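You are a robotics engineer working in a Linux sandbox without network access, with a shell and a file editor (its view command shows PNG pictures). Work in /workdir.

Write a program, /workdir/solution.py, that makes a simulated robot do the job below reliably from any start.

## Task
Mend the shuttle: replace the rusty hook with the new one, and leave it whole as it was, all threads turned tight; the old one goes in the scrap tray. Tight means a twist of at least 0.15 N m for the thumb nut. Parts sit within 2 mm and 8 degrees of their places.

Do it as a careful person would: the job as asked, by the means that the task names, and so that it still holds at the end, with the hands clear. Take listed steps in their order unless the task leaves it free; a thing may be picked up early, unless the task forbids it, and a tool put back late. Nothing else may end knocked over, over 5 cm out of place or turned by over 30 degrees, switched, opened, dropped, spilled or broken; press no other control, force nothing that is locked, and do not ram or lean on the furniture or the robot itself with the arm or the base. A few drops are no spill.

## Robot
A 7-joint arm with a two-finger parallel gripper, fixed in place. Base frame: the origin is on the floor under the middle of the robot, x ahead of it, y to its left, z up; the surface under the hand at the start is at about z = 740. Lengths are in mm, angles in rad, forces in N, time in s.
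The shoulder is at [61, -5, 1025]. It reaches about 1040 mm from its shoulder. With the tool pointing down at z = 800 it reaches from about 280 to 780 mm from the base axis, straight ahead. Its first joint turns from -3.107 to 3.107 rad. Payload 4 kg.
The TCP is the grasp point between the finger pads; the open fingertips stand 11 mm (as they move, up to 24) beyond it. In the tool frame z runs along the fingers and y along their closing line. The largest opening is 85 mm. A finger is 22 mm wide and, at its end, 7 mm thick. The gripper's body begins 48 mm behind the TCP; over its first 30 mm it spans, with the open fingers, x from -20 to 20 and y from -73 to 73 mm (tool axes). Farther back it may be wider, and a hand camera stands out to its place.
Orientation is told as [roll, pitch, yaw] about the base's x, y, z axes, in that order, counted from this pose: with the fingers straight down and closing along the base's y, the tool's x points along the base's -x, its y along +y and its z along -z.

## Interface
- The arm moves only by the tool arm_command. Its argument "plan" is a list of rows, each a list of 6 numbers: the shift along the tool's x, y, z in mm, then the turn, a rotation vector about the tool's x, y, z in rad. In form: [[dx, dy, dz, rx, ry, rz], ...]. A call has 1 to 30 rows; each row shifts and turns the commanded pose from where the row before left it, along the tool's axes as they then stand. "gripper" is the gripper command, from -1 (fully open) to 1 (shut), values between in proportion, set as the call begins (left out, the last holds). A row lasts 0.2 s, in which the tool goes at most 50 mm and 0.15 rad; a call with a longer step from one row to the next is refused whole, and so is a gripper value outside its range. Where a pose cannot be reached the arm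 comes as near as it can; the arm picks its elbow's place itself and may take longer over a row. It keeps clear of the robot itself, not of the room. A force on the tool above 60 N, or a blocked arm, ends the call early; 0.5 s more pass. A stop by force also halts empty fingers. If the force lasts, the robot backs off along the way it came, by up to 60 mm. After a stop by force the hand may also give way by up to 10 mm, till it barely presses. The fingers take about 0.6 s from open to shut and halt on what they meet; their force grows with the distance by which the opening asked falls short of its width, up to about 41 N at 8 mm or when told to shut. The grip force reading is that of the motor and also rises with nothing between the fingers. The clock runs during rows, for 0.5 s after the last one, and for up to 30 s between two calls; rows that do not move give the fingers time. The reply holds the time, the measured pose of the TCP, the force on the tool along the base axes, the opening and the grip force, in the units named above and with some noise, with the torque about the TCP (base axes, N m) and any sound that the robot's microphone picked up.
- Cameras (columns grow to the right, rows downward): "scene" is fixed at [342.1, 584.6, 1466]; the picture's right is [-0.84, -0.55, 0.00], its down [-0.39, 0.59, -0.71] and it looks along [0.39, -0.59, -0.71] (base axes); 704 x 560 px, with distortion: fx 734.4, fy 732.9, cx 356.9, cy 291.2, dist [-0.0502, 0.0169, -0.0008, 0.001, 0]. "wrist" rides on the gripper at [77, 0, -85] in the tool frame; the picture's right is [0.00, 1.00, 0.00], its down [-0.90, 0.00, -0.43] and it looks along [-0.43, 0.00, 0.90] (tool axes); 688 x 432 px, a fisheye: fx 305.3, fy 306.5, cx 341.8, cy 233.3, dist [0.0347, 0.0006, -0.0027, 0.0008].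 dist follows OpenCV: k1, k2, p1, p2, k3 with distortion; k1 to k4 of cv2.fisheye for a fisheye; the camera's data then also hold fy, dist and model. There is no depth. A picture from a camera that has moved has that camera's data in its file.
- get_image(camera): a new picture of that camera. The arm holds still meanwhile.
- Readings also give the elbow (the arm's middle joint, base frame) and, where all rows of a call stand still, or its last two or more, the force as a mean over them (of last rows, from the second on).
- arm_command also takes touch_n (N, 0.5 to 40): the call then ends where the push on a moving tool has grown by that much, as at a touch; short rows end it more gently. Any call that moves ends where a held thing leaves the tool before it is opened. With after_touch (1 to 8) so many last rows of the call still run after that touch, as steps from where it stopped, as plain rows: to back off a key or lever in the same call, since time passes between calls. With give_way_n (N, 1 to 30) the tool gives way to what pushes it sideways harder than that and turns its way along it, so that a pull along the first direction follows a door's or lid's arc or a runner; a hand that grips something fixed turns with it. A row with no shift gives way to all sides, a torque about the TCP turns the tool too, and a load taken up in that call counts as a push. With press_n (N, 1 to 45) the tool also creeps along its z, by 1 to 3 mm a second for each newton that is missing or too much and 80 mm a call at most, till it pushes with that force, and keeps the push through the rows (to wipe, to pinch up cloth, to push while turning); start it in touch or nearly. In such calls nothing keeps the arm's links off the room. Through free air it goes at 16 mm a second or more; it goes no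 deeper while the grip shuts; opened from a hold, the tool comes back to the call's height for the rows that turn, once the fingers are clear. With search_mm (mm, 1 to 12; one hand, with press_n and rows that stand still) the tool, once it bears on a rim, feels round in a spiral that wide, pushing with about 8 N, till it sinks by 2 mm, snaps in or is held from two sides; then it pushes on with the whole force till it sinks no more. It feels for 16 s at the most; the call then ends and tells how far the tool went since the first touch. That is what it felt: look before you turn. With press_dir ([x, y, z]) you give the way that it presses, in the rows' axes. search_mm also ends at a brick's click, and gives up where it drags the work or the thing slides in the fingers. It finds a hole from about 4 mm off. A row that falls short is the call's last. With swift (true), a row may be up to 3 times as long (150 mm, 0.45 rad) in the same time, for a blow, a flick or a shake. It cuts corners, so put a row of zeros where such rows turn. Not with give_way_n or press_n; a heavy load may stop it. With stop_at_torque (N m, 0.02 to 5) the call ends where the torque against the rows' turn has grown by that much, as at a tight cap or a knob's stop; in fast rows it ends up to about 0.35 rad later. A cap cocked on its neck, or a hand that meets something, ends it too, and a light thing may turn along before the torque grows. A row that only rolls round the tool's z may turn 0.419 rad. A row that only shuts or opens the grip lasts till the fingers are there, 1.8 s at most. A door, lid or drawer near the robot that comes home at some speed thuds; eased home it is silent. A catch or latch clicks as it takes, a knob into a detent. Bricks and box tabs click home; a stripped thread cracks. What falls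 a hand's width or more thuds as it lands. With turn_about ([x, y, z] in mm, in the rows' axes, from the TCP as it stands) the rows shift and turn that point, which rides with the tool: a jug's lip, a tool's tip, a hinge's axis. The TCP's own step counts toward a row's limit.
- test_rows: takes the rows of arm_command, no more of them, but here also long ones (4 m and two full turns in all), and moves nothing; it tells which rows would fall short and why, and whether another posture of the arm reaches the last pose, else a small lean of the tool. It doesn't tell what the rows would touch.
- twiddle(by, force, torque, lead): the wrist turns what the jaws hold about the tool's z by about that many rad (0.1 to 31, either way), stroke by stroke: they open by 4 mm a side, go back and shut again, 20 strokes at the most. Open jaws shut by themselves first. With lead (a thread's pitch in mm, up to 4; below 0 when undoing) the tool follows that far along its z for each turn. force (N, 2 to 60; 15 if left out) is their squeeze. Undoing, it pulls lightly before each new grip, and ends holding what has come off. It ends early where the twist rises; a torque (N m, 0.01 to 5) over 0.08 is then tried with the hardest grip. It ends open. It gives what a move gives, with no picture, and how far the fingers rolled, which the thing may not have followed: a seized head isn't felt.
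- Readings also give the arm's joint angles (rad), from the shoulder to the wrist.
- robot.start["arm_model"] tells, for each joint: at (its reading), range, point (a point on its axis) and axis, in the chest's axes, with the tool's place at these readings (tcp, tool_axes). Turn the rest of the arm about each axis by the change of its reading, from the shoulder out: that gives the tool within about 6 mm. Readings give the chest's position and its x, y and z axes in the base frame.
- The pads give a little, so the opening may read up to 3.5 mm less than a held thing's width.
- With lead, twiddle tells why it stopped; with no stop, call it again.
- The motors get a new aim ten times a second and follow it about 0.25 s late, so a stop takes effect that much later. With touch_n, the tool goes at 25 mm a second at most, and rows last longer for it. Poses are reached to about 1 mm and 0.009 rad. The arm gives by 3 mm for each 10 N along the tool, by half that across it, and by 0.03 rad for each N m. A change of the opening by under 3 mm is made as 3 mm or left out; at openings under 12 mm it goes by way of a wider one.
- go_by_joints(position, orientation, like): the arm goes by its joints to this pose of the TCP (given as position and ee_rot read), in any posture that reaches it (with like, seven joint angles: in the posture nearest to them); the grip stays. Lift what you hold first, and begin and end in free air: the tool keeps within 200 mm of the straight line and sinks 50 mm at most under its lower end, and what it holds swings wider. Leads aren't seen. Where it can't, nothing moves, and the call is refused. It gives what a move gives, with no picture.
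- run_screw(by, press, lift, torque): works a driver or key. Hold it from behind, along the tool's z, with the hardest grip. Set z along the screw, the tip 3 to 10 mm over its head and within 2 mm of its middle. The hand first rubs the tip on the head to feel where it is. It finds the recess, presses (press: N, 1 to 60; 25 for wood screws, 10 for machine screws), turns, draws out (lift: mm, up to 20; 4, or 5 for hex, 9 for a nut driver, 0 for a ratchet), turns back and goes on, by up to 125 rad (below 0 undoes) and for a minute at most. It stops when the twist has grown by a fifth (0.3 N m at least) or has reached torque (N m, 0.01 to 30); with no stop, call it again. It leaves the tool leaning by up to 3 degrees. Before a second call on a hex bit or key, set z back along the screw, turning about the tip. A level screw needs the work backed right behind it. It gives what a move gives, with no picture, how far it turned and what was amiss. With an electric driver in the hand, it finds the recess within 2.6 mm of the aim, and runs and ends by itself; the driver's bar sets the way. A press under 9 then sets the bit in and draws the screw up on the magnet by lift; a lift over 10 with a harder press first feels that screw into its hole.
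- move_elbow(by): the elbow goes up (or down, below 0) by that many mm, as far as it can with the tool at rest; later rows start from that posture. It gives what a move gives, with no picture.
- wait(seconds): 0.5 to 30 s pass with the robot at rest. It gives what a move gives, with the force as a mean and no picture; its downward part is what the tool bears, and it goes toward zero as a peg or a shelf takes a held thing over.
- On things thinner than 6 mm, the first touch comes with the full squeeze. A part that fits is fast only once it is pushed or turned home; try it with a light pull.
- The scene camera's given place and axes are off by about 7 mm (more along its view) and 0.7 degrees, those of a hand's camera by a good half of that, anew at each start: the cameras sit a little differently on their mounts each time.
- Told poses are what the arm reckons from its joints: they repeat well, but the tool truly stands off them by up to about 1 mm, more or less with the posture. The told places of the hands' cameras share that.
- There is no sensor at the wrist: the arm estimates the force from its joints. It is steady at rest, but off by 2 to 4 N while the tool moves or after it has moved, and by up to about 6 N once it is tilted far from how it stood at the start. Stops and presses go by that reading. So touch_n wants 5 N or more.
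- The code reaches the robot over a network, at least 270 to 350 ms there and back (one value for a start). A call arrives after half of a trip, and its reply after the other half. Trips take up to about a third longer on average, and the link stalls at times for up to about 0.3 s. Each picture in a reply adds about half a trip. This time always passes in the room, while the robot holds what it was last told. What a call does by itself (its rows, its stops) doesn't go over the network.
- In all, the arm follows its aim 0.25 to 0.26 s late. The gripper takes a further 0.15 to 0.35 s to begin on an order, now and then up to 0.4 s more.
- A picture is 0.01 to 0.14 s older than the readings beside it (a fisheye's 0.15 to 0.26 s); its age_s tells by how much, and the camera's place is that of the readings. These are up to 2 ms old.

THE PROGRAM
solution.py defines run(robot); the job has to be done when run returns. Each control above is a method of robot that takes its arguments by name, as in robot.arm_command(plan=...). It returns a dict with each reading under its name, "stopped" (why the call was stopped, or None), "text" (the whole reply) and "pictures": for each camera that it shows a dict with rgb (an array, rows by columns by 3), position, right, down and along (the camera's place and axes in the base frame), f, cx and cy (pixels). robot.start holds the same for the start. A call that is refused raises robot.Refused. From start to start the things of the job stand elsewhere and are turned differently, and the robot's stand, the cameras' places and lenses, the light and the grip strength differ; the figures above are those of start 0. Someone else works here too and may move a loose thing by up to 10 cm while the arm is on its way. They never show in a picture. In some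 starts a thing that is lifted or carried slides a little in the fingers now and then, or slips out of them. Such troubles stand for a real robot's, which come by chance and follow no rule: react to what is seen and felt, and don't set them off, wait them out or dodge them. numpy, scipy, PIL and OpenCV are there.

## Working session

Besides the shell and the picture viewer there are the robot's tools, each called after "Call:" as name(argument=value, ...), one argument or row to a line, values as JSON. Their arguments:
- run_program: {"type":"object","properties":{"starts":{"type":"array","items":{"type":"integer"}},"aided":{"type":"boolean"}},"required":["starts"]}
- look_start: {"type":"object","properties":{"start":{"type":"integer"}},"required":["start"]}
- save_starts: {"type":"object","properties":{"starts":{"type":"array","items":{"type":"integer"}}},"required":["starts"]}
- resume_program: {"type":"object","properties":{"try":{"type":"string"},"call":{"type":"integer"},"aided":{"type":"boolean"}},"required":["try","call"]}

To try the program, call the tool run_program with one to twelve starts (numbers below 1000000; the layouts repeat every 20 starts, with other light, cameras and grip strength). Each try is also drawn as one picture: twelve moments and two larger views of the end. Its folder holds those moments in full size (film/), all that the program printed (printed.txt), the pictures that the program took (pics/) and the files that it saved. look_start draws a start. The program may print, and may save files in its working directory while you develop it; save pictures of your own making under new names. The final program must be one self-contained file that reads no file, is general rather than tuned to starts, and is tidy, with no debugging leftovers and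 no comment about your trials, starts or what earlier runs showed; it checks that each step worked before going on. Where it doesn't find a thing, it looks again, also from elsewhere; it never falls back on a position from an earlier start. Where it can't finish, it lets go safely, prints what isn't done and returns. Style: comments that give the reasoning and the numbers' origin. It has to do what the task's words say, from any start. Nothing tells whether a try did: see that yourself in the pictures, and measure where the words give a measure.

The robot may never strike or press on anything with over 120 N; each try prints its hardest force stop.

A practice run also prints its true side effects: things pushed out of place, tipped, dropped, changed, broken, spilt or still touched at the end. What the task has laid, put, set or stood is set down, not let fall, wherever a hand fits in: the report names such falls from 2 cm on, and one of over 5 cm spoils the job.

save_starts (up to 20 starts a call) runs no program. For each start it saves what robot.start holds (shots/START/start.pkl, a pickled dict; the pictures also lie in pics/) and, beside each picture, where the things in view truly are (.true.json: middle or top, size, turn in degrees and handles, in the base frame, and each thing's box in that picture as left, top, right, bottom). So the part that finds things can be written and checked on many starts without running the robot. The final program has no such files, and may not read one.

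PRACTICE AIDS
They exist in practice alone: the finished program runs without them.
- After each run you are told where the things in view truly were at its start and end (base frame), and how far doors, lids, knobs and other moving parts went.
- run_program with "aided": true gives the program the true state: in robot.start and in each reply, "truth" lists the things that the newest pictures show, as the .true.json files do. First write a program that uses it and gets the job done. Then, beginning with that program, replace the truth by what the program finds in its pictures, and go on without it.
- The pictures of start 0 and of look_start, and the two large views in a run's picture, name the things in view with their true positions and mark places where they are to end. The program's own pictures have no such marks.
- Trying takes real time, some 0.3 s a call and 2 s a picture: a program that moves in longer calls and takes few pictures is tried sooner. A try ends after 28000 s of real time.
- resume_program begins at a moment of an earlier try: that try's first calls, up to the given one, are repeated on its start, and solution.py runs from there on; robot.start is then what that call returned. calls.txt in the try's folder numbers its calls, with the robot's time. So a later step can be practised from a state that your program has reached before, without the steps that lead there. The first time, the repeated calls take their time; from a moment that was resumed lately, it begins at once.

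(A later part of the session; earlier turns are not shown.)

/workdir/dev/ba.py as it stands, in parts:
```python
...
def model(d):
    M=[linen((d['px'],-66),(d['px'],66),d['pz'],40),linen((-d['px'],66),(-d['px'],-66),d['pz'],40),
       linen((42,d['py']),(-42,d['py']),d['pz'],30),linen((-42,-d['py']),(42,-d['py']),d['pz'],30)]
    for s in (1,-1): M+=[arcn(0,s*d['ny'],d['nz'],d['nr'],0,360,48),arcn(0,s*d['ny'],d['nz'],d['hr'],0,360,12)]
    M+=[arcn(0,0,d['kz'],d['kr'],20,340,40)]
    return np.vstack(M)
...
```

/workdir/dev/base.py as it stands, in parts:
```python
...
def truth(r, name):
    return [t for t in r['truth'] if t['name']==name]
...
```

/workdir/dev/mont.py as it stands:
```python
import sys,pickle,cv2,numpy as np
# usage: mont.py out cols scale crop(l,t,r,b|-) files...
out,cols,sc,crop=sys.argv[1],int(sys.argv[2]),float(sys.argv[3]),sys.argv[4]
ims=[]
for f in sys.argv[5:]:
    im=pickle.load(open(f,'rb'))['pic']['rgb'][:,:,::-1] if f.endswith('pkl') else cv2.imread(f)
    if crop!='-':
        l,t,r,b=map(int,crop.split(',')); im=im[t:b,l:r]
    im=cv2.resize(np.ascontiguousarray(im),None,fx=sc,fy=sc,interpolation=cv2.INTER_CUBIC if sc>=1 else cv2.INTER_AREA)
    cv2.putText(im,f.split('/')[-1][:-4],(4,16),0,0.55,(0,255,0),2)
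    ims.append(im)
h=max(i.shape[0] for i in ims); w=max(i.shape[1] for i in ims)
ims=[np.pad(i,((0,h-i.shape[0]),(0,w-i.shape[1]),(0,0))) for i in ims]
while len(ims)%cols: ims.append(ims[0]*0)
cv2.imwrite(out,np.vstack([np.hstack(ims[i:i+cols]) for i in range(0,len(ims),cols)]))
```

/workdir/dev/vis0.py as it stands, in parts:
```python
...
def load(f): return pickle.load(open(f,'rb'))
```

View /workdir/pics/a.png

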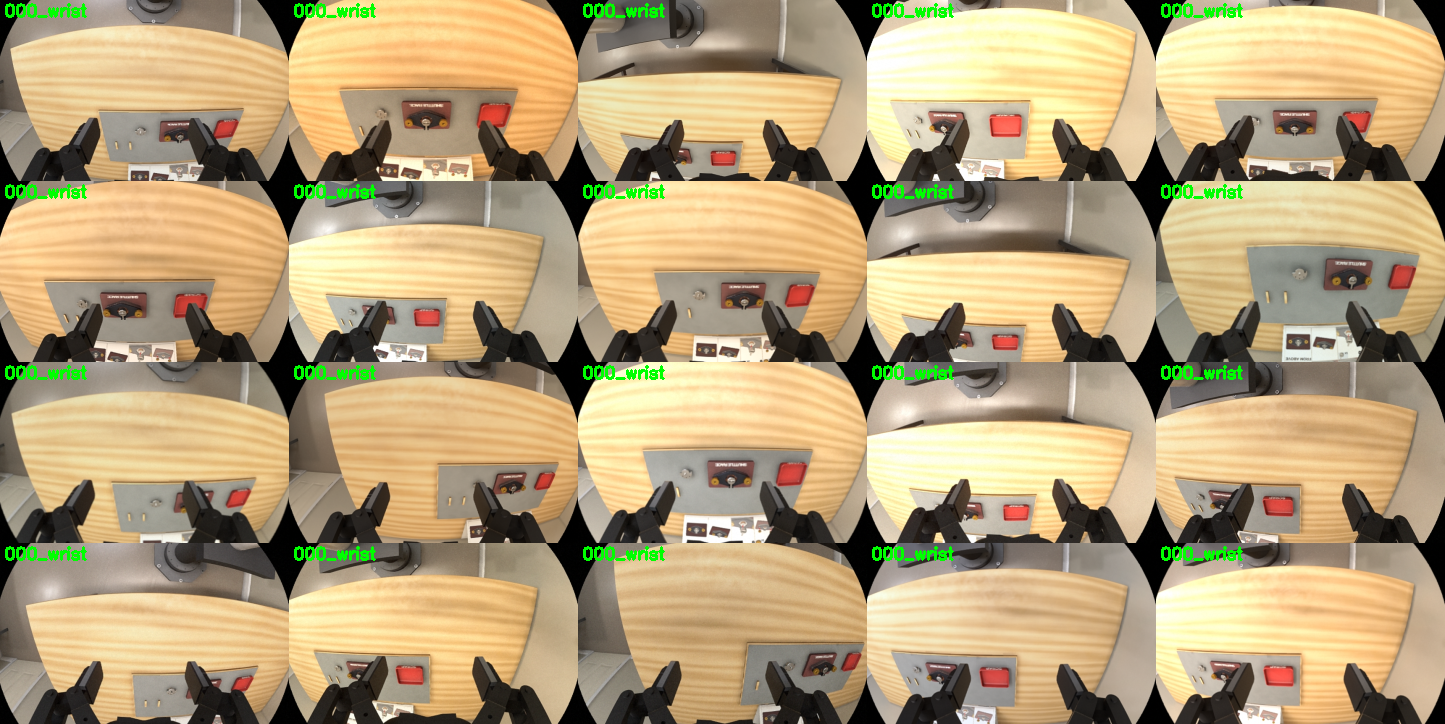

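```bash
cd /workdir; python3 -c "
import pickle,glob,numpy as np
for R in sorted(glob.glob('runs/01[01]_start*'),key=lambda s:int(s.split('start')[1])):
    try: d=pickle.load(open(R+'/v0.pkl','rb'))
    except: continue
    T={t['name']:t for t in d['r']['truth']}
    c=T['race cover']['centre']; tr=T.get('scrap tray',{}).get('centre'); h=T.get('new hook',{})
    print(R[5:],c,tr,'%.0f'%np.hypot(c[0]+2-61,c[1]+230),h.get('centre'),h.get('yaw'))
d=pickle.load(open('shots/0/start.pkl','rb'))
m=d['arm_model']; print(np.array(m['point']))
"; cat runs/011_start0/calls.txt | head -30
```

```text
011_start0 [708.0, 55.0, 792.0] [710.0, 280.0, 764.0] 709 [704.0, -95.0, 770.0] -90.0
010_start0 [708.0, 55.0, 792.0] [710.0, 280.0, 764.0] 709 [704.0, -95.0, 770.0] -90.0
010_start2 [658.0, 155.0, 792.0] [660.0, 380.0, 764.0] 712 [654.0, 5.0, 770.0] -90.0
011_start2 [658.0, 155.0, 792.0] [660.0, 380.0, 764.0] 712 [654.0, 5.0, 770.0] -90.0
011_start3 [658.0, 55.0, 792.0] [660.0, 280.0, 764.0] 663 [654.0, -95.0, 770.0] -90.0
010_start4 [658.0, 5.0, 792.0] [660.0, 230.0, 764.0] 643 [654.0, -145.0, 770.0] -90.0
010_start5 [608.0, 105.0, 792.0] [610.0, 330.0, 764.0] 643 [604.0, -45.0, 770.0] -90.0
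011_start6 [658.0, 55.0, 792.0] [660.0, 280.0, 764.0] 663 [654.0, -95.0, 770.0] -90.0
011_start7 [608.0, -45.0, 792.0] [610.0, 180.0, 764.0] 579 [604.0, -195.0, 770.0] -90.0
010_start8 [708.0, 105.0, 792.0] [710.0, 330.0, 764.0] 730 [704.0, -45.0, 770.0] -90.0
011_start9 [608.0, 55.0, 792.0] [610.0, 280.0, 764.0] 619 [604.0, -95.0, 770.0] -90.0
010_start10 [758.0, -45.0, 792.0] [760.0, 180.0, 764.0] 723 [754.0, -195.0, 770.0] -90.0
011_start10 [758.0, -45.0, 792.0] [760.0, 180.0, 764.0] 723 [754.0, -195.0, 770.0] -90.0
011_start11 [658.0, 5.0, 792.0] [660.0, 230.0, 764.0] 643 [654.0, -145.0, 770.0] -90.0
011_start12 [608.0, 55.0, 792.0] [610.0, 280.0, 764.0] 619 [604.0, -95.0, 770.0] -90.0
010_start13 [708.0, 55.0, 792.0] [710.0, 280.0, 764.0] 709 [704.0, -95.0, 770.0] -90.0
010_start14 [558.0, 55.0, 792.0] [560.0, 280.0, 764.0] 575 [554.0, -95.0, 770.0] -90.0
011_start15 [658.0, -45.0, 792.0] [660.0, 180.0, 764.0] 627 [654.0, -195.0, 770.0] -90.0
011_start16 [608.0, 5.0, 792.0] [610.0, 230.0, 764.0] 597 [604.0, -145.0, 770.0] -90.0
010_start17 [608.0, 55.0, 792.0] [610.0, 280.0, 764.0] 619 [604.0, -95.0, 770.0] -90.0
011_start18 [608.0, 5.0, 792.0] [610.0, 230.0, 764.0] 597 [604.0, -145.0, 770.0] -90.0
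010_start19 [608.0, 5.0, 792.0] [610.0, 230.0, 764.0] 597 [604.0, -145.0, 770.0] -90.0
010_start23 [658.0, 55.0, 792.0] [660.0, 280.0, 764.0] 663 [654.0, -95.0, 770.0] -90.0
010_start26 [658.0, 55.0, 792.0] [660.0, 280.0, 764.0] 663 [654.0, -95.0, 770.0] -90.0
[[  60.     0.  -128.4]
 [  60.5   -5.3    0. ]
 [ 107.5   -7.2  205.2]
 [ 155.7    3.4  409.8]
 [ 352.6  -52.1  369.6]
 [ 451.9  -83.2  349.4]
 [ 452.1  -83.3  182. ]]
1 9.0 s go_by_joints
2 9.3 s get_image
3 10.9 s arm_command
4 11.3 s get_image
5 14.5 s arm_command
6 14.8 s get_image
7 16.2 s arm_command
8 16.6 s get_image
9 22.0 s arm_command
10 22.3 s get_image
11 23.7 s arm_command
12 24.0 s get_image
13 27.3 s arm_command
14 28.7 s arm_command
15 31.1 s arm_command
16 32.3 s arm_command
17 33.8 s arm_command
18 35.2 s arm_command
19 36.6 s arm_command
20 37.0 s get_image
21 38.2 s arm_command
22 38.5 s get_image
23 40.4 s arm_command
24 41.5 s arm_command
25 41.8 s get_image
26 43.0 s arm_command
27 45.2 s arm_command
28 46.6 s arm_command
29 47.9 s arm_command
30 48.9 s arm_command
```

```bash
mkdir -p /workdir/dev/src && cd /workdir/dev/src && cat > a_geom.py <<'EOF'
"""Mend the shuttle: strip the race, scrap the rusty hook, fit the new one and rebuild.

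Everything is found with the hand camera, by fitting the parts' edges to its pictures.
Lengths are in mm, angles in rad, forces in N. Poses are 4 x 4 matrices in the base frame.
"""
from dataclasses import dataclass

import cv2
import numpy as np
from numpy.linalg import inv, norm
from scipy.optimize import least_squares
from scipy.spatial.transform import Rotation


class Trouble(Exception):
    """A step could not be done."""


class Slipped(Trouble):
    """The part has left the fingers."""


# ---------------------------------------------------------------- poses

def frame(x=0.0, y=0.0, z=0.0, yaw=0.0, pitch=0.0, roll=0.0):
    pose = np.eye(4)
    pose[:3, :3] = Rotation.from_euler("xyz", [roll, pitch, yaw]).as_matrix()
    pose[:3, 3] = x, y, z
    return pose


def raised(pose, by):
    return frame(z=by) @ pose


def place_of(pose):
    return pose[:3, 3]


def yaw_of(pose):
    return np.arctan2(pose[1, 0], pose[0, 0])


def tilt_of(pose):
    return np.arccos(np.clip(pose[2, 2], -1, 1))


def level(pose):
    return frame(*place_of(pose), yaw_of(pose))


def apart(a, b):
    """Distance of two poses as seen from above."""
    return norm(a[:2, 3] - b[:2, 3])


def wrap(angle):
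    return (angle + np.pi) % (2 * np.pi) - np.pi


def carried(pose, points):
    return points @ pose[:3, :3].T + pose[:3, 3]


def between(a, b, share):
    """The pose that lies this share of the way from a to b."""
    pose = np.eye(4)
    turn = Rotation.from_matrix(a[:3, :3].T @ b[:3, :3]).as_rotvec()
    pose[:3, :3] = a[:3, :3] @ Rotation.from_rotvec(share * turn).as_matrix()
    pose[:3, 3] = a[:3, 3] + share * (b[:3, 3] - a[:3, 3])
    return pose


# The hand frame used here sits at the TCP, with z up the fingers and x toward the hand camera.
# Unturned, it has the camera on the far side, where the wrist is in the middle of its range.
TO_TOOL = np.array([1.0, -1.0, -1.0])


def hand_pose(reading):
    roll, pitch, yaw = reading["ee_rot"]
    return frame(*reading["position"], yaw, pitch, roll) @ frame(yaw=np.pi)


def tip_length(opening):
    """How far the tips stand beyond the TCP: they swing on 57 mm links, 11 open, 24 shut."""
    return 24.4 - (57.0 - np.sqrt(57.0 ** 2 - (opening / 2 - 5) ** 2))


EOF
cat > b_shapes.py <<'EOF'
# ---------------------------------------------------------------- the things' shapes
# Sizes were measured in rectified close-ups. Each thing's frame stands on its foot, on the axis
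# of its bore or pin, with x toward the side where the cover has its lugs. An edge is a row of
# points, each with the edge's direction.

def arc(x, y, z, radius, start=0, end=360, gap=1.5):
    count = max(10, int(np.radians(end - start) * radius / gap))
    a = np.radians(start + (np.arange(count) + 0.5) / count * (end - start))
    return np.c_[x + radius * np.cos(a), y + radius * np.sin(a), 0 * a + z,
                 -np.sin(a), np.cos(a), 0 * a]


def line(start, end, z, gap=1.5):
    start, end = np.array([*start, z], float), np.array([*end, z], float)
    count = max(2, int(norm(end - start) / gap))
    share = (np.arange(count)[:, None] + 0.5) / count
    return np.c_[start + share * (end - start), np.tile((end - start) / norm(end - start), (count, 1))]


def mirrored(*edges):
    """The edges and their images across the x axis."""
    return np.vstack([*edges, np.vstack(edges) * [1, -1, 1, 1, -1, 1]])


def rectangle(x, y, z, corner, gap=1.5):
    return mirrored(line((x, 0), (x, y - corner), z, gap), line((-x, 0), (-x, y - corner), z, gap),
                    line((corner - x, y), (x - corner, y), z, gap))


def lifted(edges, y, z):
    return edges + [0, y, z, 0, 0, 0]


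@dataclass
class Shape:
    features: list      # groups of edges; each group has to show for the thing to count as seen
    face: float         # height of the main face
    box: tuple          # half sizes of the ground that it takes up
    round: bool = False

    @property
    def edges(self):
        return np.vstack(self.features)


NUT = Shape([arc(0, 0, 14, 11.5), arc(0, 0, 14, 3.2, gap=1)], 14, (12, 12), round=True)
BOBBIN = Shape([arc(0, 0, 12, 10), arc(0, 0, 12, 3.2, gap=1)], 12, (10, 10), round=True)
HOLDER = Shape([arc(0, 0, 13.6, 12.3, 20, 340),
                mirrored(line((13.5, 2.1), (25, 2.1), 13.6, gap=1))], 13.6, (22, 13))
HOOK = Shape([np.vstack([arc(0, 0, 6, 21.5, -90, 95), arc(0, 0, 6, 13.3, 100, 265),
                         line((0, -14), (0, -21), 6)]),
              np.vstack([arc(17 * np.cos(a), 17 * np.sin(a), 6, 1.45)
                         for a in np.radians([-45, 0, 45])])], 6, (22, 22))
COVER = Shape([mirrored(arc(0, 50, 5, 11, 21, 159), line((26, 13), (10.3, 54), 5, 3),
                        line((-27.1, 10.4), (-10.3, 54), 5, 3), arc(0, 0, 5, 29, 159, 180)),
               np.vstack([arc(0, 0, 5, 17.7, 30, 330, 3), mirrored(arc(0, 50, 5, 3))])], 5, (29, 61))
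TRAY = Shape([rectangle(45, 55, 22, 8, 3), rectangle(42, 52, 22, 6, 3)], 22, (45, 55))
RACE = Shape([rectangle(49.7, 73.8, 15, 7, 3)], 15, (50, 75))

# Seats in the race's frame: the recess floor is 26 up, the body's top 32, the studs 50 out.
HOOK_SEAT, TOP_SEAT = frame(z=26), frame(z=32)
NUT_SEATS = frame(0, 50, 37), frame(0, -50, 37)
WHOLE_RACE = Shape([RACE.edges, lifted(NUT.edges, 50, 37), lifted(NUT.edges, -50, 37),
                    lifted(HOLDER.edges, 0, 32)], 15, RACE.box)


EOF
cat > c_vision.py <<'EOF'
# ---------------------------------------------------------------- seeing

class Camera:
    """The hand camera's told mounting, and what has been learnt about its error."""

    def __init__(self, reading):
        self.mount = inv(hand_pose(reading)) @ self.told(reading["pictures"]["wrist"])
        self.error = np.zeros(7)    # shift and turn in the hand frame, share of the focal length

    @staticmethod
    def told(picture):
        pose = np.eye(4)
        pose[:3] = np.array([picture[key] for key in ("right", "down", "along", "position")]).T
        return pose

    def true_mount(self):
        mount = frame(0, 0, 0, *self.error[3:6]) @ self.mount
        mount[:3, 3] = place_of(self.mount) + self.error[:3]
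        return mount


class View:
    """One picture of the hand camera."""

    def __init__(self, camera, picture, opening):
        self.camera, self.picture = camera, picture
        self.hand = camera.told(picture) @ inv(camera.mount)
        rgb = picture["rgb"].astype(np.float32)
        # The root evens out the grain, so that one threshold serves on black and on white.
        self.image = cv2.GaussianBlur(16 * np.sqrt(rgb + 8), (0, 0), 0.7)
        self.clear = self.unhidden(opening)

    def eye(self):
        return self.hand @ self.camera.true_mount()

    def project(self, points):
        eye, lens = self.eye(), self.picture
        ray = (points - eye[:3, 3]) @ eye[:3, :3]
        aside = np.hypot(ray[..., 0], ray[..., 1]) + 1e-9
        angle = np.arctan2(aside, ray[..., 2])
        bent = angle * np.polyval([*lens["dist"][::-1], 1], angle ** 2)
        scale = bent * (1 + self.camera.error[6]) / aside
        return np.stack([lens["cx"] + lens["f"] * scale * ray[..., 0],
                         lens["cy"] + lens["fy"] * scale * ray[..., 1]], -1)

    def unhidden(self, opening):
        """1 where the picture shows the room: inside the lens's circle and off the fingers."""
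        lens = self.picture
        clear = np.zeros(self.image.shape[:2], np.uint8)
        cv2.circle(clear, (int(lens["cx"]), int(lens["cy"])), int(1.08 * lens["f"]), 1, -1)
        clear[:4] = clear[-4:] = clear[:, :4] = clear[:, -4:] = 0
        gap, tip = opening / 2, -tip_length(opening)
        pad = [(gap, tip), (gap + 8, tip), (gap, tip + 45), (gap + 16, tip + 45)]
        links = [(gap + 8, tip + 28), (gap + 22, tip + 36), (8, 55), (70, 55)]
        for side in (1, -1):
            for outline, half_width in ((pad, 11.5), (links, 18)):
                corners = [(x, side * y, z) for x in (half_width, -half_width) for y, z in outline]
                pixels = self.project(carried(self.hand, np.array(corners)))
                cv2.fillConvexPoly(clear, cv2.convexHull(np.int32(np.round(pixels))), 0)
        return clear.astype(np.float32)

    @staticmethod
    def sample(image, pixels):
        return cv2.remap(image, pixels.astype(np.float32), None, cv2.INTER_CUBIC)

    def shows(self, points):
        return self.sample(self.clear, self.project(points)[None])[0] > 0.9

    def colour(self, points):
        """The median colour at these points."""
        return np.median(self.sample(self.picture["rgb"], self.project(points)[None])[0], axis=0)

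    def trace(self, edges, pose, reach):
        """Look across each edge point for the picture's edge, up to reach pixels away.

        Gives where it is, the direction looked in, how clear it is (0 to 1) and how far off.
        Metal can be lighter or darker than its ground, so only the change of colour counts.
        """
        points = carried(pose, edges[:, :3])
        pixels = self.project(points)
        along = self.project(carried(pose, edges[:, :3] + 0.2 * edges[:, 3:])) - pixels
        across = along[:, ::-1] * [1, -1] / norm(along, axis=1, keepdims=True)
        steps = np.arange(-reach - 1, reach + 1.01, 0.25)
        profile = self.sample(self.image, pixels[:, None] + steps[:, None] * across[:, None])
        slope = norm(profile[:, 4:] - profile[:, :-4], axis=2)
        before, here, after, steps = slope[:, :-2], slope[:, 1:-1], slope[:, 2:], steps[3:-3]
        merit = here * (here >= before) * (here > after) * np.exp(-0.85 * (steps / reach) ** 2)
        best = np.arange(len(edges)), merit.argmax(axis=1)
        bend = before[best] - 2 * here[best] + after[best] - 1e-9
        off = steps[best[1]] + 0.25 * np.clip(0.5 * (before[best] - after[best]) / bend, -0.5, 0.5)
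        # Grain alone gives slopes of up to 4.
        weight = np.clip((here[best] - 4) / 6, 0, 1) * (merit[best] > 0) * self.shows(points)
        return pixels + off[:, None] * across, across, weight, off

    def match(self, shape, pose):
        """How well the shape's worst feature lies on the picture's edges, from 0 to 1."""
        scores = []
        for edges in shape.features:
            _, _, weight, off = self.trace(edges, pose, 2.5)
            shown = self.shows(carried(pose, edges[:, :3])).sum()
            scores.append(np.sum(weight * np.exp(-0.5 * off ** 2)) / max(shown, 0.6 * len(edges)))
        return min(scores)

    def slopes(self, middle, half, cell):
        """Colour slopes along x and y, and what is unhidden, on a level grid round a point."""
        line_of_cells = np.arange(-half, half + 1) * cell
        x, y = np.meshgrid(line_of_cells, line_of_cells, indexing="ij")
        pixels = self.project(np.stack([x, y, 0 * x], -1) + middle)
        flat = self.sample(self.image, pixels)
        clear = cv2.erode(self.sample(self.clear, pixels), np.ones((3, 3))) > 0.9
        return cv2.Sobel(flat, -1, 0, 1) / 8, cv2.Sobel(flat, -1, 1, 0) / 8, clear

    def guesses(self, shape, near, within, yaws, count):
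        """The likeliest level poses of a shape at the height of near, by its edges' directions."""
        edges = shape.edges[shape.edges[:, 2] == shape.face]
        size = norm(edges[:, :2], axis=1).max()
        cell = max(0.7, size / 45)
        rim, half = int(size / cell) + 1, int(within / cell)
        dx, dy, clear = self.slopes(place_of(near) + [0, 0, shape.face], half + rim, cell)
        # Doubled angles make an edge's two senses alike; strong and faint edges count the same.
        field = np.dstack([(dy * dy - dx * dx).sum(2), -2 * (dx * dy).sum(2)])
        field *= (clear / ((dx * dx + dy * dy).sum(2) + 25))[..., None]
        scores = []
        for yaw in yaws:
            cells = np.int32(np.round(carried(frame(yaw=yaw), edges[:, :3])[:, :2] / cell)) + rim
            doubled = 2 * (np.arctan2(edges[:, 4], edges[:, 3]) + yaw)
            stamp = np.zeros((2 * rim + 1, 2 * rim + 1, 2), np.float32)
            stamp[cells[:, 0], cells[:, 1]] = np.c_[np.cos(doubled), np.sin(doubled)]
            scores.append(cv2.matchTemplate(field, stamp, cv2.TM_CCORR) / len(edges))
        best, best_yaw = np.max(scores, axis=0), np.argmax(scores, axis=0)
        for _ in range(count):
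            i, j = np.unravel_index(best.argmax(), best.shape)
            if best[i, j] < 0.2:
                return
            yield frame(*place_of(near) + [(i - half) * cell, (j - half) * cell, 0], yaws[best_yaw[i, j]])
            cv2.circle(best, (int(j), int(i)), 8, 0, -1)


def settle(views, edges, pose_from, slack, reaches):
    """Find the numbers for which the edges, at pose_from(numbers), lie on those in the views.

    slack tells how far each number may be expected to stray from 0; the search narrows by reaches.
    """
    free = np.flatnonzero(slack)

    def numbers(shares):
        full = np.zeros(len(slack))
        full[free] = shares * np.array(slack)[free]
        return full

    def misfit(shares, traces):
        points = carried(pose_from(numbers(shares)), edges[:, :3])
        return np.concatenate([shares] + [weight * ((view.project(points) - found) * across).sum(1)
                                          for view, (found, across, weight, _) in zip(views, traces)])

    shares = np.zeros(len(free))
    for reach in reaches:
        pose = pose_from(numbers(shares))
        traces = [view.trace(edges, pose, reach) for view in views]
        shares = least_squares(misfit, shares, args=(traces,), loss="cauchy", x_scale="jac",
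                               f_scale=max(0.4, reach / 4), max_nfev=8).x
    return pose_from(numbers(shares))


def fit(views, shape, pose, rise=0.0, tilt=0.0, reaches=(5, 3, 2, 1.5)):
    """Refine a pose. Its height and tilt are free by about rise and tilt."""
    slack = [5, 5, rise, 0 if shape.round else 0.2, tilt, tilt]
    return settle(views, shape.edges, lambda change: pose @ frame(*change), slack, reaches)


def calibrate(camera, views, race):
    """Fit the camera's error and the race's pose to views of the whole race from all round.

    With the hand upright the camera's height cannot be told from the race's; it stays as it is.
    """
    before = camera.error.copy()

    def pose_from(change):
        camera.error = before + change[4:]
        return race @ frame(*change[:4])

    slack = [20, 20, 20, 0.1, 10, 10, 0, 0.02, 0.02, 0.02, 0.01]
    return settle(views, WHOLE_RACE.edges, pose_from, slack, (14, 12, 10, 8, 6, 4, 3, 2, 1.5, 1.5))


EOF
cd .. && cat > tv.py <<'EOF'
import pickle,glob,sys,time
exec(''.join(open(f'/workdir/dev/src/{f}').read() for f in ('a_geom.py','b_shapes.py','c_vision.py')))
np.set_printoptions(suppress=True, precision=2, linewidth=200)
def load(f): return pickle.load(open(f,'rb'))
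def cam_of(start): return Camera(load(f'/workdir/shots/{start}/start.pkl'))
def view_of(cam,f):
    d=load(f); v=View(cam,d['pic'],d['last']['opening']); v.truth={}
    for t in d['r'].get('truth',[]): v.truth.setdefault(t['name'],t)
    return v
def P(T): return '(%.2f %.2f %.2f | %.1f° t%.1f°)'%(*T[:3,3],np.degrees(yaw_of(T)),np.degrees(tilt_of(T)))
def draw(v,items,size=90,zoom=4,mask=True,label=''):
    c=v.project(carried(items[0][1],np.array([[0,0,items[0][0].face]])))[0]; o=np.int32(c-size/2)
    M=np.float32([[zoom,0,-o[0]*zoom],[0,zoom,-o[1]*zoom]])
    im=cv2.warpAffine(np.ascontiguousarray(v.picture['rgb'][:,:,::-1]),M,(int(size*zoom),)*2,flags=cv2.INTER_CUBIC)
    if mask:
        m=cv2.warpAffine(v.clear,M,(int(size*zoom),)*2)>0.5
        cs,_=cv2.findContours(np.uint8(~m),cv2.RETR_LIST,cv2.CHAIN_APPROX_NONE); cv2.drawContours(im,cs,-1,(255,128,0),1)
    for sh,T in items:
        for p in v.project(carried(T,sh.edges[:,:3])): cv2.circle(im,tuple(np.int32((p-o)*zoom*8)),8,(0,0,255),-1,cv2.LINE_AA,3)
    cv2.putText(im,label,(3,14),0,0.45,(0,255,0),1)
    return im
def sheet(ims,cols,out='/workdir/pics/a.png'):
    h=max(i.shape[0] for i in ims); w=max(i.shape[1] for i in ims)
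    ims=[np.pad(i,((0,h-i.shape[0]),(0,w-i.shape[1]),(0,0))) for i in ims]
    while len(ims)%cols: ims.append(ims[0]*0)
    cv2.imwrite(out,np.vstack([np.hstack(ims[i:i+cols]) for i in range(0,len(ims),cols)]))
EOF
cat > t1.py <<'EOF'
exec(open('/workdir/dev/tv.py').read())
out={}
for R in sorted(glob.glob('/workdir/runs/011_start*')):
    s=int(R.split('start')[1]); cam=cam_of(s); vs=[view_of(cam,f'{R}/v{i}.pkl') for i in range(6)]
    t=time.time(); c=vs[0].truth['race cover']['centre']
    res=[]
    for g in vs[0].guesses(RACE,frame(640,30,753),300,np.radians(np.arange(-90,90,4)),3):
        g=fit(vs[:1],RACE,g,rise=10,reaches=(8,5,3,2))
        for y in (0,np.pi):
            T=fit(vs[:1],WHOLE_RACE,g@frame(yaw=y),rise=10,tilt=0.02); res.append((vs[0].match(WHOLE_RACE,T),T))
    res.sort(key=lambda r:-r[0]); T=res[0][1]; t1=time.time()-t
    race=calibrate(cam,vs,level(T)); dz=753-race[2,3]; cam.error[2]+=dz; race=raised(race,dz)
    print(s,np.array([r[0] for r in res]),P(T),'->',P(frame(-c[0],-c[1],0)@race),cam.error[:3],cam.error[3:]*1000,np.array([v.match(WHOLE_RACE,race) for v in vs]),'%.1f %.1f'%(t1,time.time()-t))
    out[s]=(cam.error,race)
pickle.dump(out,open('cal011.pk','wb'))
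EOF
python3 t1.py
```

```text
0 [0.84 0.67 0.19 0.18 0.   0.  ] (710.65 55.44 753.94 | 0.0° t0.8°) -> (-0.21 0.81 753.00 | 0.1° t0.0°) [-4.28  0.43 -3.29] [ 1.46 -1.16 -0.53 -4.88] [0.75 0.6  0.85 0.84 0.84 0.78] 0.6 0.9
10 [0.55 0.55 0.12 0.1  0.   0.  ] (763.25 -39.33 755.64 | -0.2° t1.6°) -> (0.40 0.36 753.00 | -0.0° t0.0°) [-3.25 -6.39 -0.22] [ 0.76 -3.47  6.76 10.61] [0.38 0.59 0.68 0.63 0.82 0.74] 0.6 0.9
11 [0.71 0.63 0.12 0.12 0.   0.  ] (657.68 5.92 751.45 | 0.2° t0.4°) -> (0.37 -0.31 753.00 | 0.2° t0.0°) [ 1.6  -1.06  0.21] [ 0.51  6.91 -0.44 -3.61] [0.64 0.59 0.89 0.78 0.88 0.78] 0.6 0.9
12 [0.77 0.66 0.19 0.18 0.   0.  ] (607.52 60.47 750.75 | -0.1° t1.3°) -> (0.87 -0.27 753.00 | 0.1° t0.0°) [-0.57 -2.83  1.3 ] [  2.71  -5.41 -10.06   1.18] [0.68 0.59 0.85 0.7  0.87 0.7 ] 0.6 0.9
15 [0.76 0.65 0.17 0.16 0.   0.  ] (655.37 -47.29 746.61 | -0.0° t1.1°) -> (0.66 -1.15 753.00 | 0.0° t0.0°) [ 1.4  -0.06  4.68] [ 1.74 -2.18  4.64 -1.17] [0.65 0.63 0.75 0.78 0.86 0.79] 0.6 0.9
16 [0.78 0.63 0.16 0.14 0.   0.  ] (614.67 6.58 747.28 | -0.1° t0.6°) -> (0.30 -0.99 753.00 | -0.4° t0.0°) [-5.06 -3.16  4.79] [-6.17  6.67  1.89  3.91] [0.65 0.68 0.83 0.84 0.87 0.84] 0.6 0.9
18 [0.72 0.64 0.13 0.13 0.   0.  ] (606.68 1.27 754.14 | 0.2° t1.0°) -> (-1.48 1.25 753.00 | 0.3° t0.0°) [-0.11  2.47 -1.79] [2.43 3.44 9.56 1.77] [0.5  0.54 0.88 0.78 0.89 0.81] 0.6 0.9
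2 [0.75 0.62 0.14 0.12 0.   0.  ] (651.14 153.26 741.76 | 0.3° t0.7°) -> (0.20 0.79 753.00 | -0.1° t0.0°) [6.9  1.13 9.23] [-4.69  3.7   4.4  -3.29] [0.65 0.69 0.88 0.82 0.82 0.88] 0.6 0.9
3 [0.88 0.64 0.18 0.17 0.   0.  ] (656.00 56.40 749.49 | 0.2° t1.0°) -> (-0.54 0.05 753.00 | -0.4° t0.0°) [ 0.69 -0.3   3.82] [-10.22  -2.93  -3.7    5.34] [0.78 0.62 0.87 0.88 0.85 0.81] 0.6 0.9
6 [0.81 0.63 0.2  0.16 0.   0.  ] (656.36 58.29 751.65 | -0.2° t1.1°) -> (-0.72 0.19 753.00 | -0.0° t0.0°) [-0.39 -1.27  0.04] [ 2.05 -2.76 -6.02 -1.96] [0.77 0.68 0.85 0.81 0.87 0.8 ] 0.6 0.9
7 [0.66 0.63 0.13 0.11 0.   0.  ] (611.19 -40.72 753.74 | -0.3° t2.3°) -> (-0.12 0.77 753.00 | 0.1° t0.0°) [ 0.32 -2.01 -0.45] [ 6.75  7.73 -1.87  1.26] [0.45 0.53 0.89 0.79 0.84 0.82] 0.6 0.9
9 [0.72 0.63 0.13 0.13 0.   0.  ] (610.70 52.27 754.45 | -0.2° t2.4°) -> (-0.57 1.07 753.00 | -0.1° t0.0°) [ 0.03  4.03 -1.79] [ 1.94  4.34 -1.97 -0.  ] [0.7  0.61 0.73 0.79 0.86 0.8 ] 0.6 0.9
```

```bash
cd /workdir/dev && cat > t2.py <<'EOF'
exec(open('/workdir/dev/tv.py').read())
cal=pickle.load(open('cal011.pk','rb'))
ims=[]
def tpose(v,name,off,z):
    t=v.truth[name]; y=np.radians(t['yaw']+90); c=t['centre']
    return frame(c[0],c[1],t['foot_top_z'][0] if z is None else z,y)@frame(-off)
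for s in map(int,sys.argv[1:]):
    R=f'/workdir/runs/011_start{s}'; cam=cam_of(s); cam.error,race=cal[s]
    for f,name,sh,off in [('v1','bobbin holder',HOLDER,7),('v2','bobbin holder',HOLDER,7),('h2','bobbin holder',HOLDER,7),('hp','bobbin holder',HOLDER,7),('b2','shuttle bobbin',BOBBIN,0),('k2','new hook',HOOK,4),('kp','new hook',HOOK,4)]:
        v=view_of(cam,f'{R}/{f}.pkl'); T0=tpose(v,name,off,None); T=fit([v],sh,T0)
        ims.append(draw(v,[(sh,T)],size=110,zoom=2.6,label='%s %.2f'%(f,v.match(sh,T))))
sheet(ims,7)
EOF
python3 t2.py 0 10 7 18
```

```text
(no output)
```

View /workdir/pics/a.png

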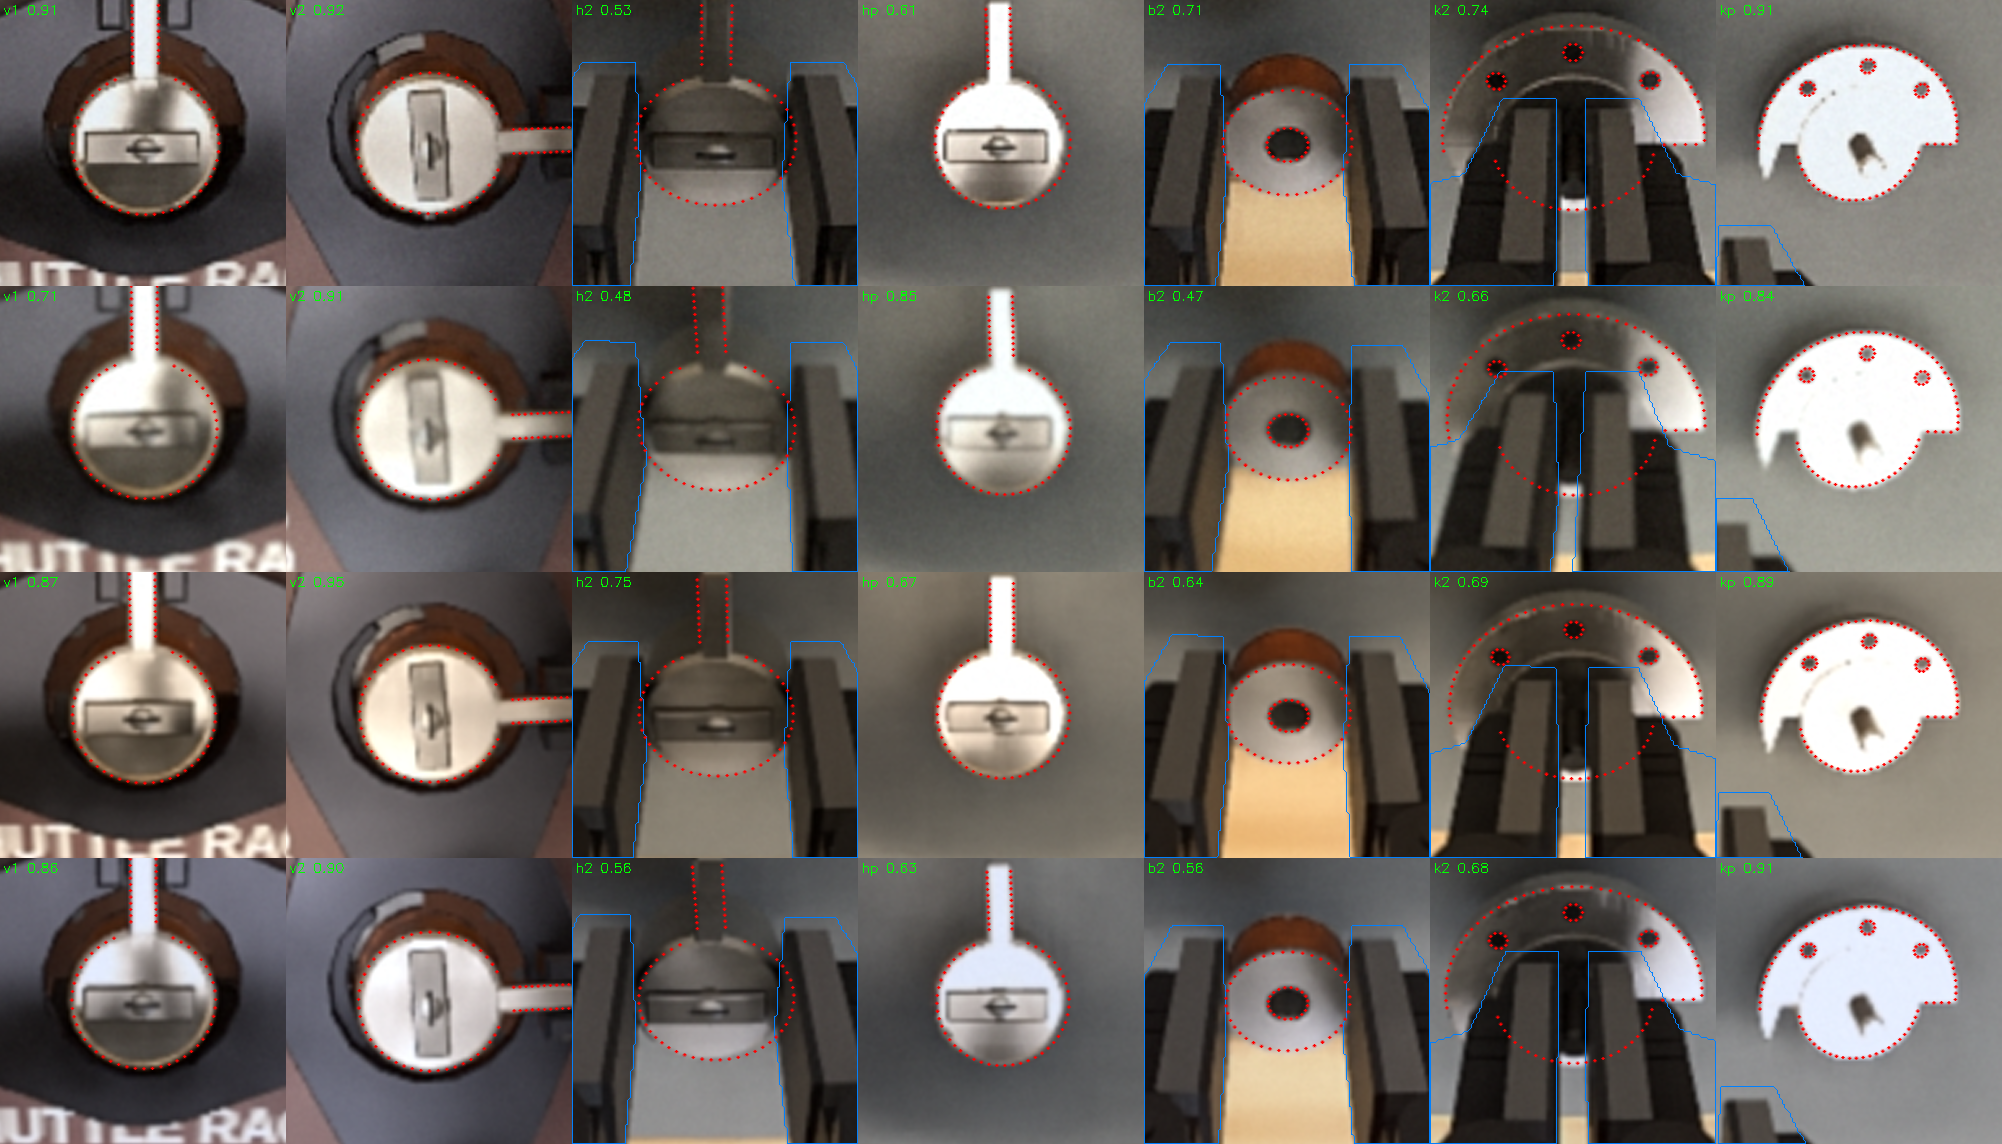

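```bash
cd /workdir/dev && cat > t3.py <<'EOF'
exec(open('/workdir/dev/tv.py').read())
cal=pickle.load(open('cal011.pk','rb'))
def an(x,y,z,r,a0,a1,n):
    a=np.radians(a0+(np.arange(n)+.5)/n*(a1-a0)); return np.c_[x+r*np.cos(a),y+r*np.sin(a),0*a+z,-np.sin(a),np.cos(a),0*a]
def ln(p,q,z,n):
    p=np.array([*p,z]);q=np.array([*q,z]);t=(np.arange(n)[:,None]+.5)/n; return np.c_[p+t*(q-p),np.tile((q-p)/norm(q-p),(n,1))]
def dimfit(model,D,vs,T):
    ks=list(D); x=np.r_[0,0,0,[D[k] for k in ks]]; x0=x.copy()
    for reach in (3,2,1.5,1.5):
        tr=[v.trace(model(**dict(zip(ks,x[3:]))),T@frame(x[0],x[1],0,x[2]),reach) for v in vs]
        def f(x):
            p=carried(T@frame(x[0],x[1],0,x[2]),model(**dict(zip(ks,x[3:])))[:,:3])
            return np.concatenate([(x-x0)*0.2]+[w*((v.project(p)-e)*n).sum(1) for v,(e,n,w,_) in zip(vs,tr)])
        x=least_squares(f,x,loss='cauchy',f_scale=.4,max_nfev=10).x
    return x
def holder(r,zr,lx0,lx1,ly,lz,aw,az):
    return np.vstack([an(0,0,zr,r,20,340,40),mirrored(ln((lx0,0),(lx0,8.5),lz,6),ln((lx1,0),(lx1,8.5),lz,6),ln((-2.5,ly),(2.5,ly),lz,4),ln((13.5,aw),(25,aw),az,10))])
def hook(r,z,ri,zi,hr,hd,hz,x0):
    return np.vstack([an(0,0,z,r,-90,95,50),an(0,0,zi,ri,100,265,25),ln((x0,-14),(x0,-21),z,5)]+[an(hd*np.cos(a),hd*np.sin(a),hz,hr,0,360,10) for a in np.radians([-45,0,45])])
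H=[];K=[]
for s in cal:
    R=f'/workdir/runs/011_start{s}'; cam=cam_of(s); cam.error,race=cal[s]
    vs=[view_of(cam,f'{R}/{f}.pkl') for f in ('v1','v2','v3','v4','v5','hg')]
    H.append(dimfit(holder,dict(r=12.3,zr=13.6,lx0=-3.2,lx1=3.2,ly=9.2,lz=15.5,aw=2,az=13),vs,race@TOP_SEAT))
    vs=[view_of(cam,f'{R}/{f}.pkl') for f in ('v0','v1','bp','kg')]
    T=fit(vs[2:3],HOOK,race@frame(-8,-150,8))
    K.append(dimfit(hook,dict(r=21.5,z=6,ri=13.3,zi=6,hr=1.45,hd=17,hz=6,x0=0),vs,T))
print(np.median(H,0),np.std(H,0)); print(np.median(K,0),np.std(K,0))
EOF
python3 t3.py; cd ..; python3 dev/mont.py pics/a.png 4 0.7 - runs/008_start1/{c0,c1,c2,c3,c4,c5,r0,r3,r6,s0,s2,s3}.pkl
```

```text
[ 0.1   0.03 -0.   12.36 13.56 -3.24  3.17  9.18 15.56  2.08 13.75] [0.05 0.06 0.   0.06 0.17 0.12 0.07 0.19 0.36 0.09 0.18]
[ 0.14 -0.1   0.   21.58  6.12 13.39  6.6   1.34 17.16  6.32 -0.13] [0.36 0.19 0.   0.13 0.37 0.13 0.43 0.06 0.08 0.33 0.21]
```

View /workdir/pics/a.png

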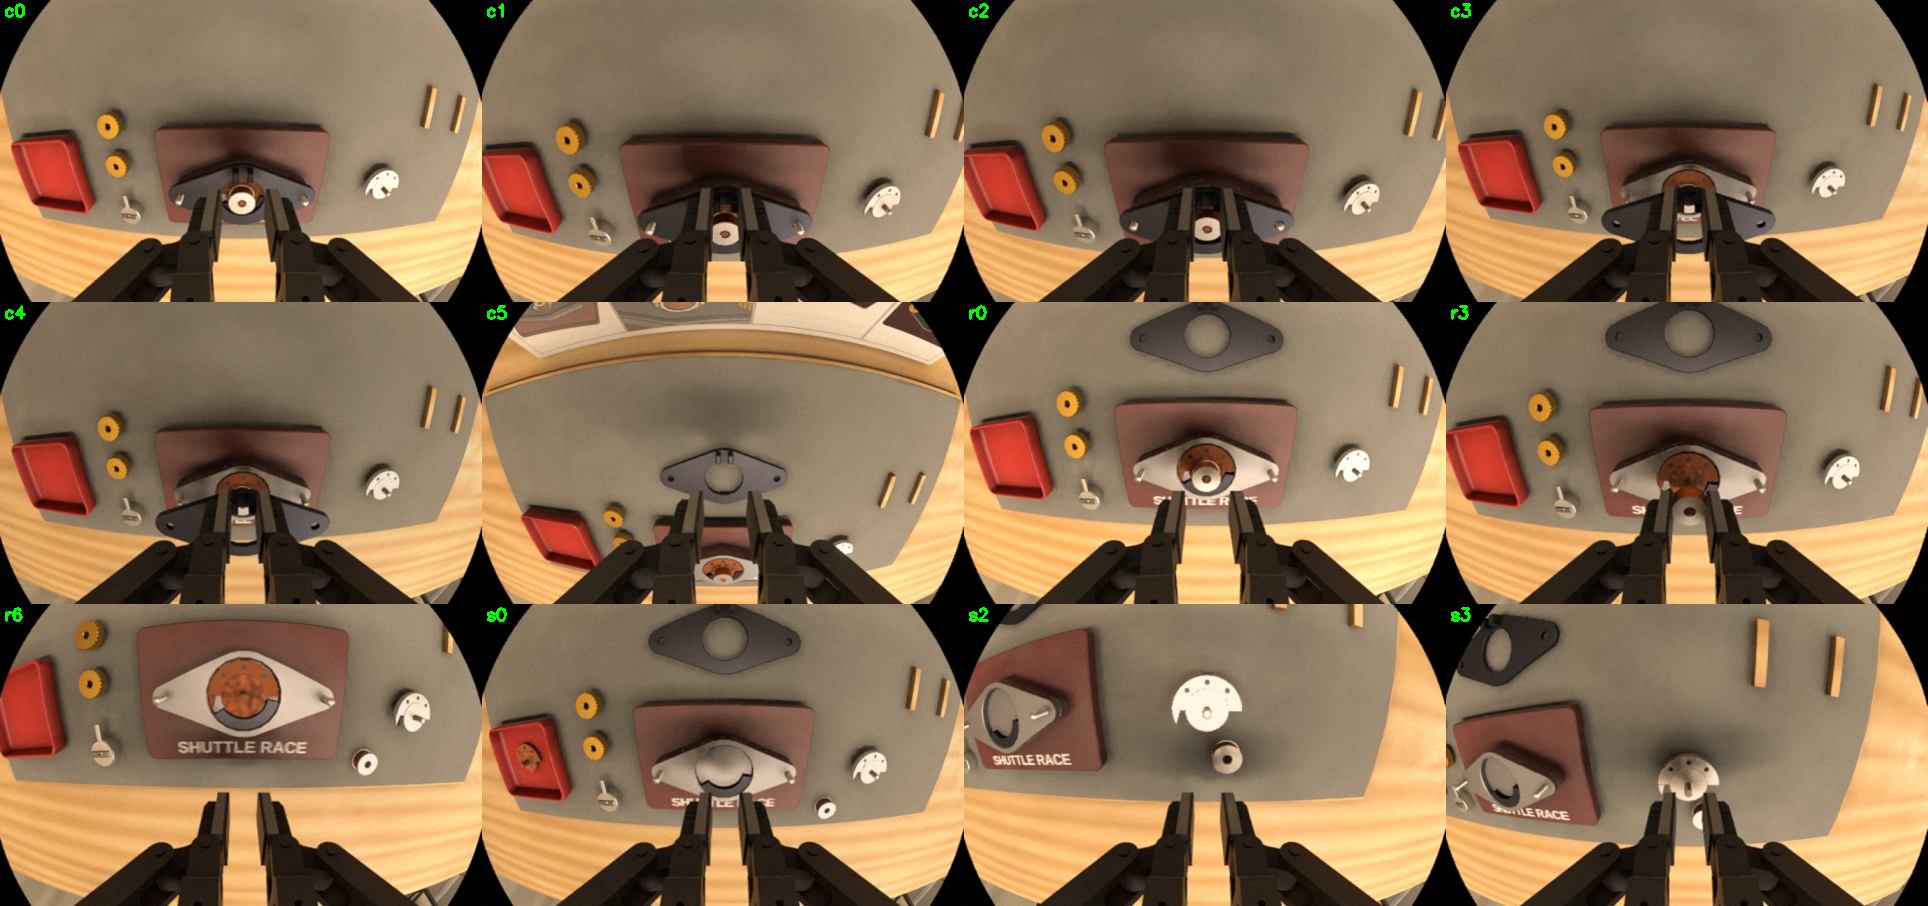

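```bash
cd /workdir; df -h . | tail -1; du -sh runs; ls runs/011_start0/pics | head -8; cat runs/011_start0/pics/$(ls runs/011_start0/pics | grep json | sed -n 3p); echo; grep -h "^TW" runs/007_start1/printed.txt | cut -c1-700 | head -4; grep -h -i "search\|press_n" runs/009_start1/printed.txt | cut -c1-500 | head -6
```

```text
/dev/vda        252G  2.1G   80G   3% /
650M	runs
000_scene.json
000_scene.png
000_wrist.json
000_wrist.png
003_wrist.json
003_wrist.png
005_wrist.json
005_wrist.png
{"position": [724.3, 55.0, 1034.7], "right": [-0.001, -1.0, -0.0011], "down": [-0.9024, 0.0004, 0.4308], "along": [-0.4308, 0.0015, -0.9024], "f": 305.3, "cx": 341.8, "cy": 233.3, "fy": 306.5, "dist": [0.0347, 0.0006, -0.0027, 0.0008], "model": "fisheye", "age_s": 0.217}
TW {'by': -31, 'force': 15, 'lead': -0.8, 'torque': 0.6} None t: 326.4 | p: [607.9, -95.2, 820.0] | r: [-0.001, -0.009, 0.0] | F: [-1.3, -0.9, 0.0] | M: [0.11, -0.28, 0.01] | w: 35.9 | gf: 0.0 | fingers rolled: -15.708 | strokes: 6 ['mean force', 'fingers rolled', 'strokes']
TW {'by': -31, 'force': 15, 'lead': -0.8} None t: 395.5 | p: [607.9, -95.4, 822.9] | r: [0.007, -0.011, 0.002] | F: [-0.1, -0.5, 0.6] | M: [0.01, 0.0, -0.01] | w: 35.9 | gf: 0.1 | fingers rolled: -12.566 | strokes: 5 ['mean force', 'fingers rolled', 'strokes']
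TW {'by': -31, 'force': 15, 'lead': -0.8} it has come off its thread and is still held t: 462.6 | p: [607.9, -95.4, 828.8] | r: [0.007, -0.009, 0.002] | F: [-0.9, -0.9, 0.0] | M: [0.16, -0.21, -0.17] | w: 23.9 | gf: 29.6 | fingers rolled: -12.566 | strokes: 5 | stopped: it has come off its thread and is still held ['fingers rolled', 'strokes']
CMD {'press_n': 8, 'search_mm': 4} None t: 605.6 | p: [605.9, -45.0, 810.2] | r: [0.009, 0.009, -3.124] | F: [1.0, -5.8, 7.9] | M: [-0.17, -0.13, 0.08] | w: 5.2 | gf: 27.6 | the tool went since the first touch: [-2.7, -0.1, -5.0]
   SEARCH [-2.1  0.  -0.8]
CMD {'press_n': 8, 'search_mm': 4} stopped in row 2: it sank and bears again, or is held from two sides; the commanded pose is now the measured one t: 617.4 | p: [606.3, -45.2, 809.8] | r: [-0.003, -0.007, 3.138] | F: [-0.7, -0.8, 2.3] | M: [0.09, -0.22, 0.11] | w: 5.2 | gf: 28.5 | the tool went since the first touch: [-0.9, -4.4, -5.7] | stopped in row 2: it sank and bears again, or is held from two sides; the commanded pose is now the measured one
   SEARCH [-1.7 -0.2 -1.2]
CMD {'press_n': 8, 'search_mm': 4} None t: 646.3 | p: [607.4, -44.7, 809.4] | r: [-0.002, 0.004, -3.099] | F: [-0.2, 0.0, 7.1] | M: [-0.14, -0.13, 0.07] | w: 5.2 | gf: 27.5 | the tool went since the first touch: [-0.6, 0.6, -4.7]
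   SEARCH [-0.6  0.3 -1.6]
```

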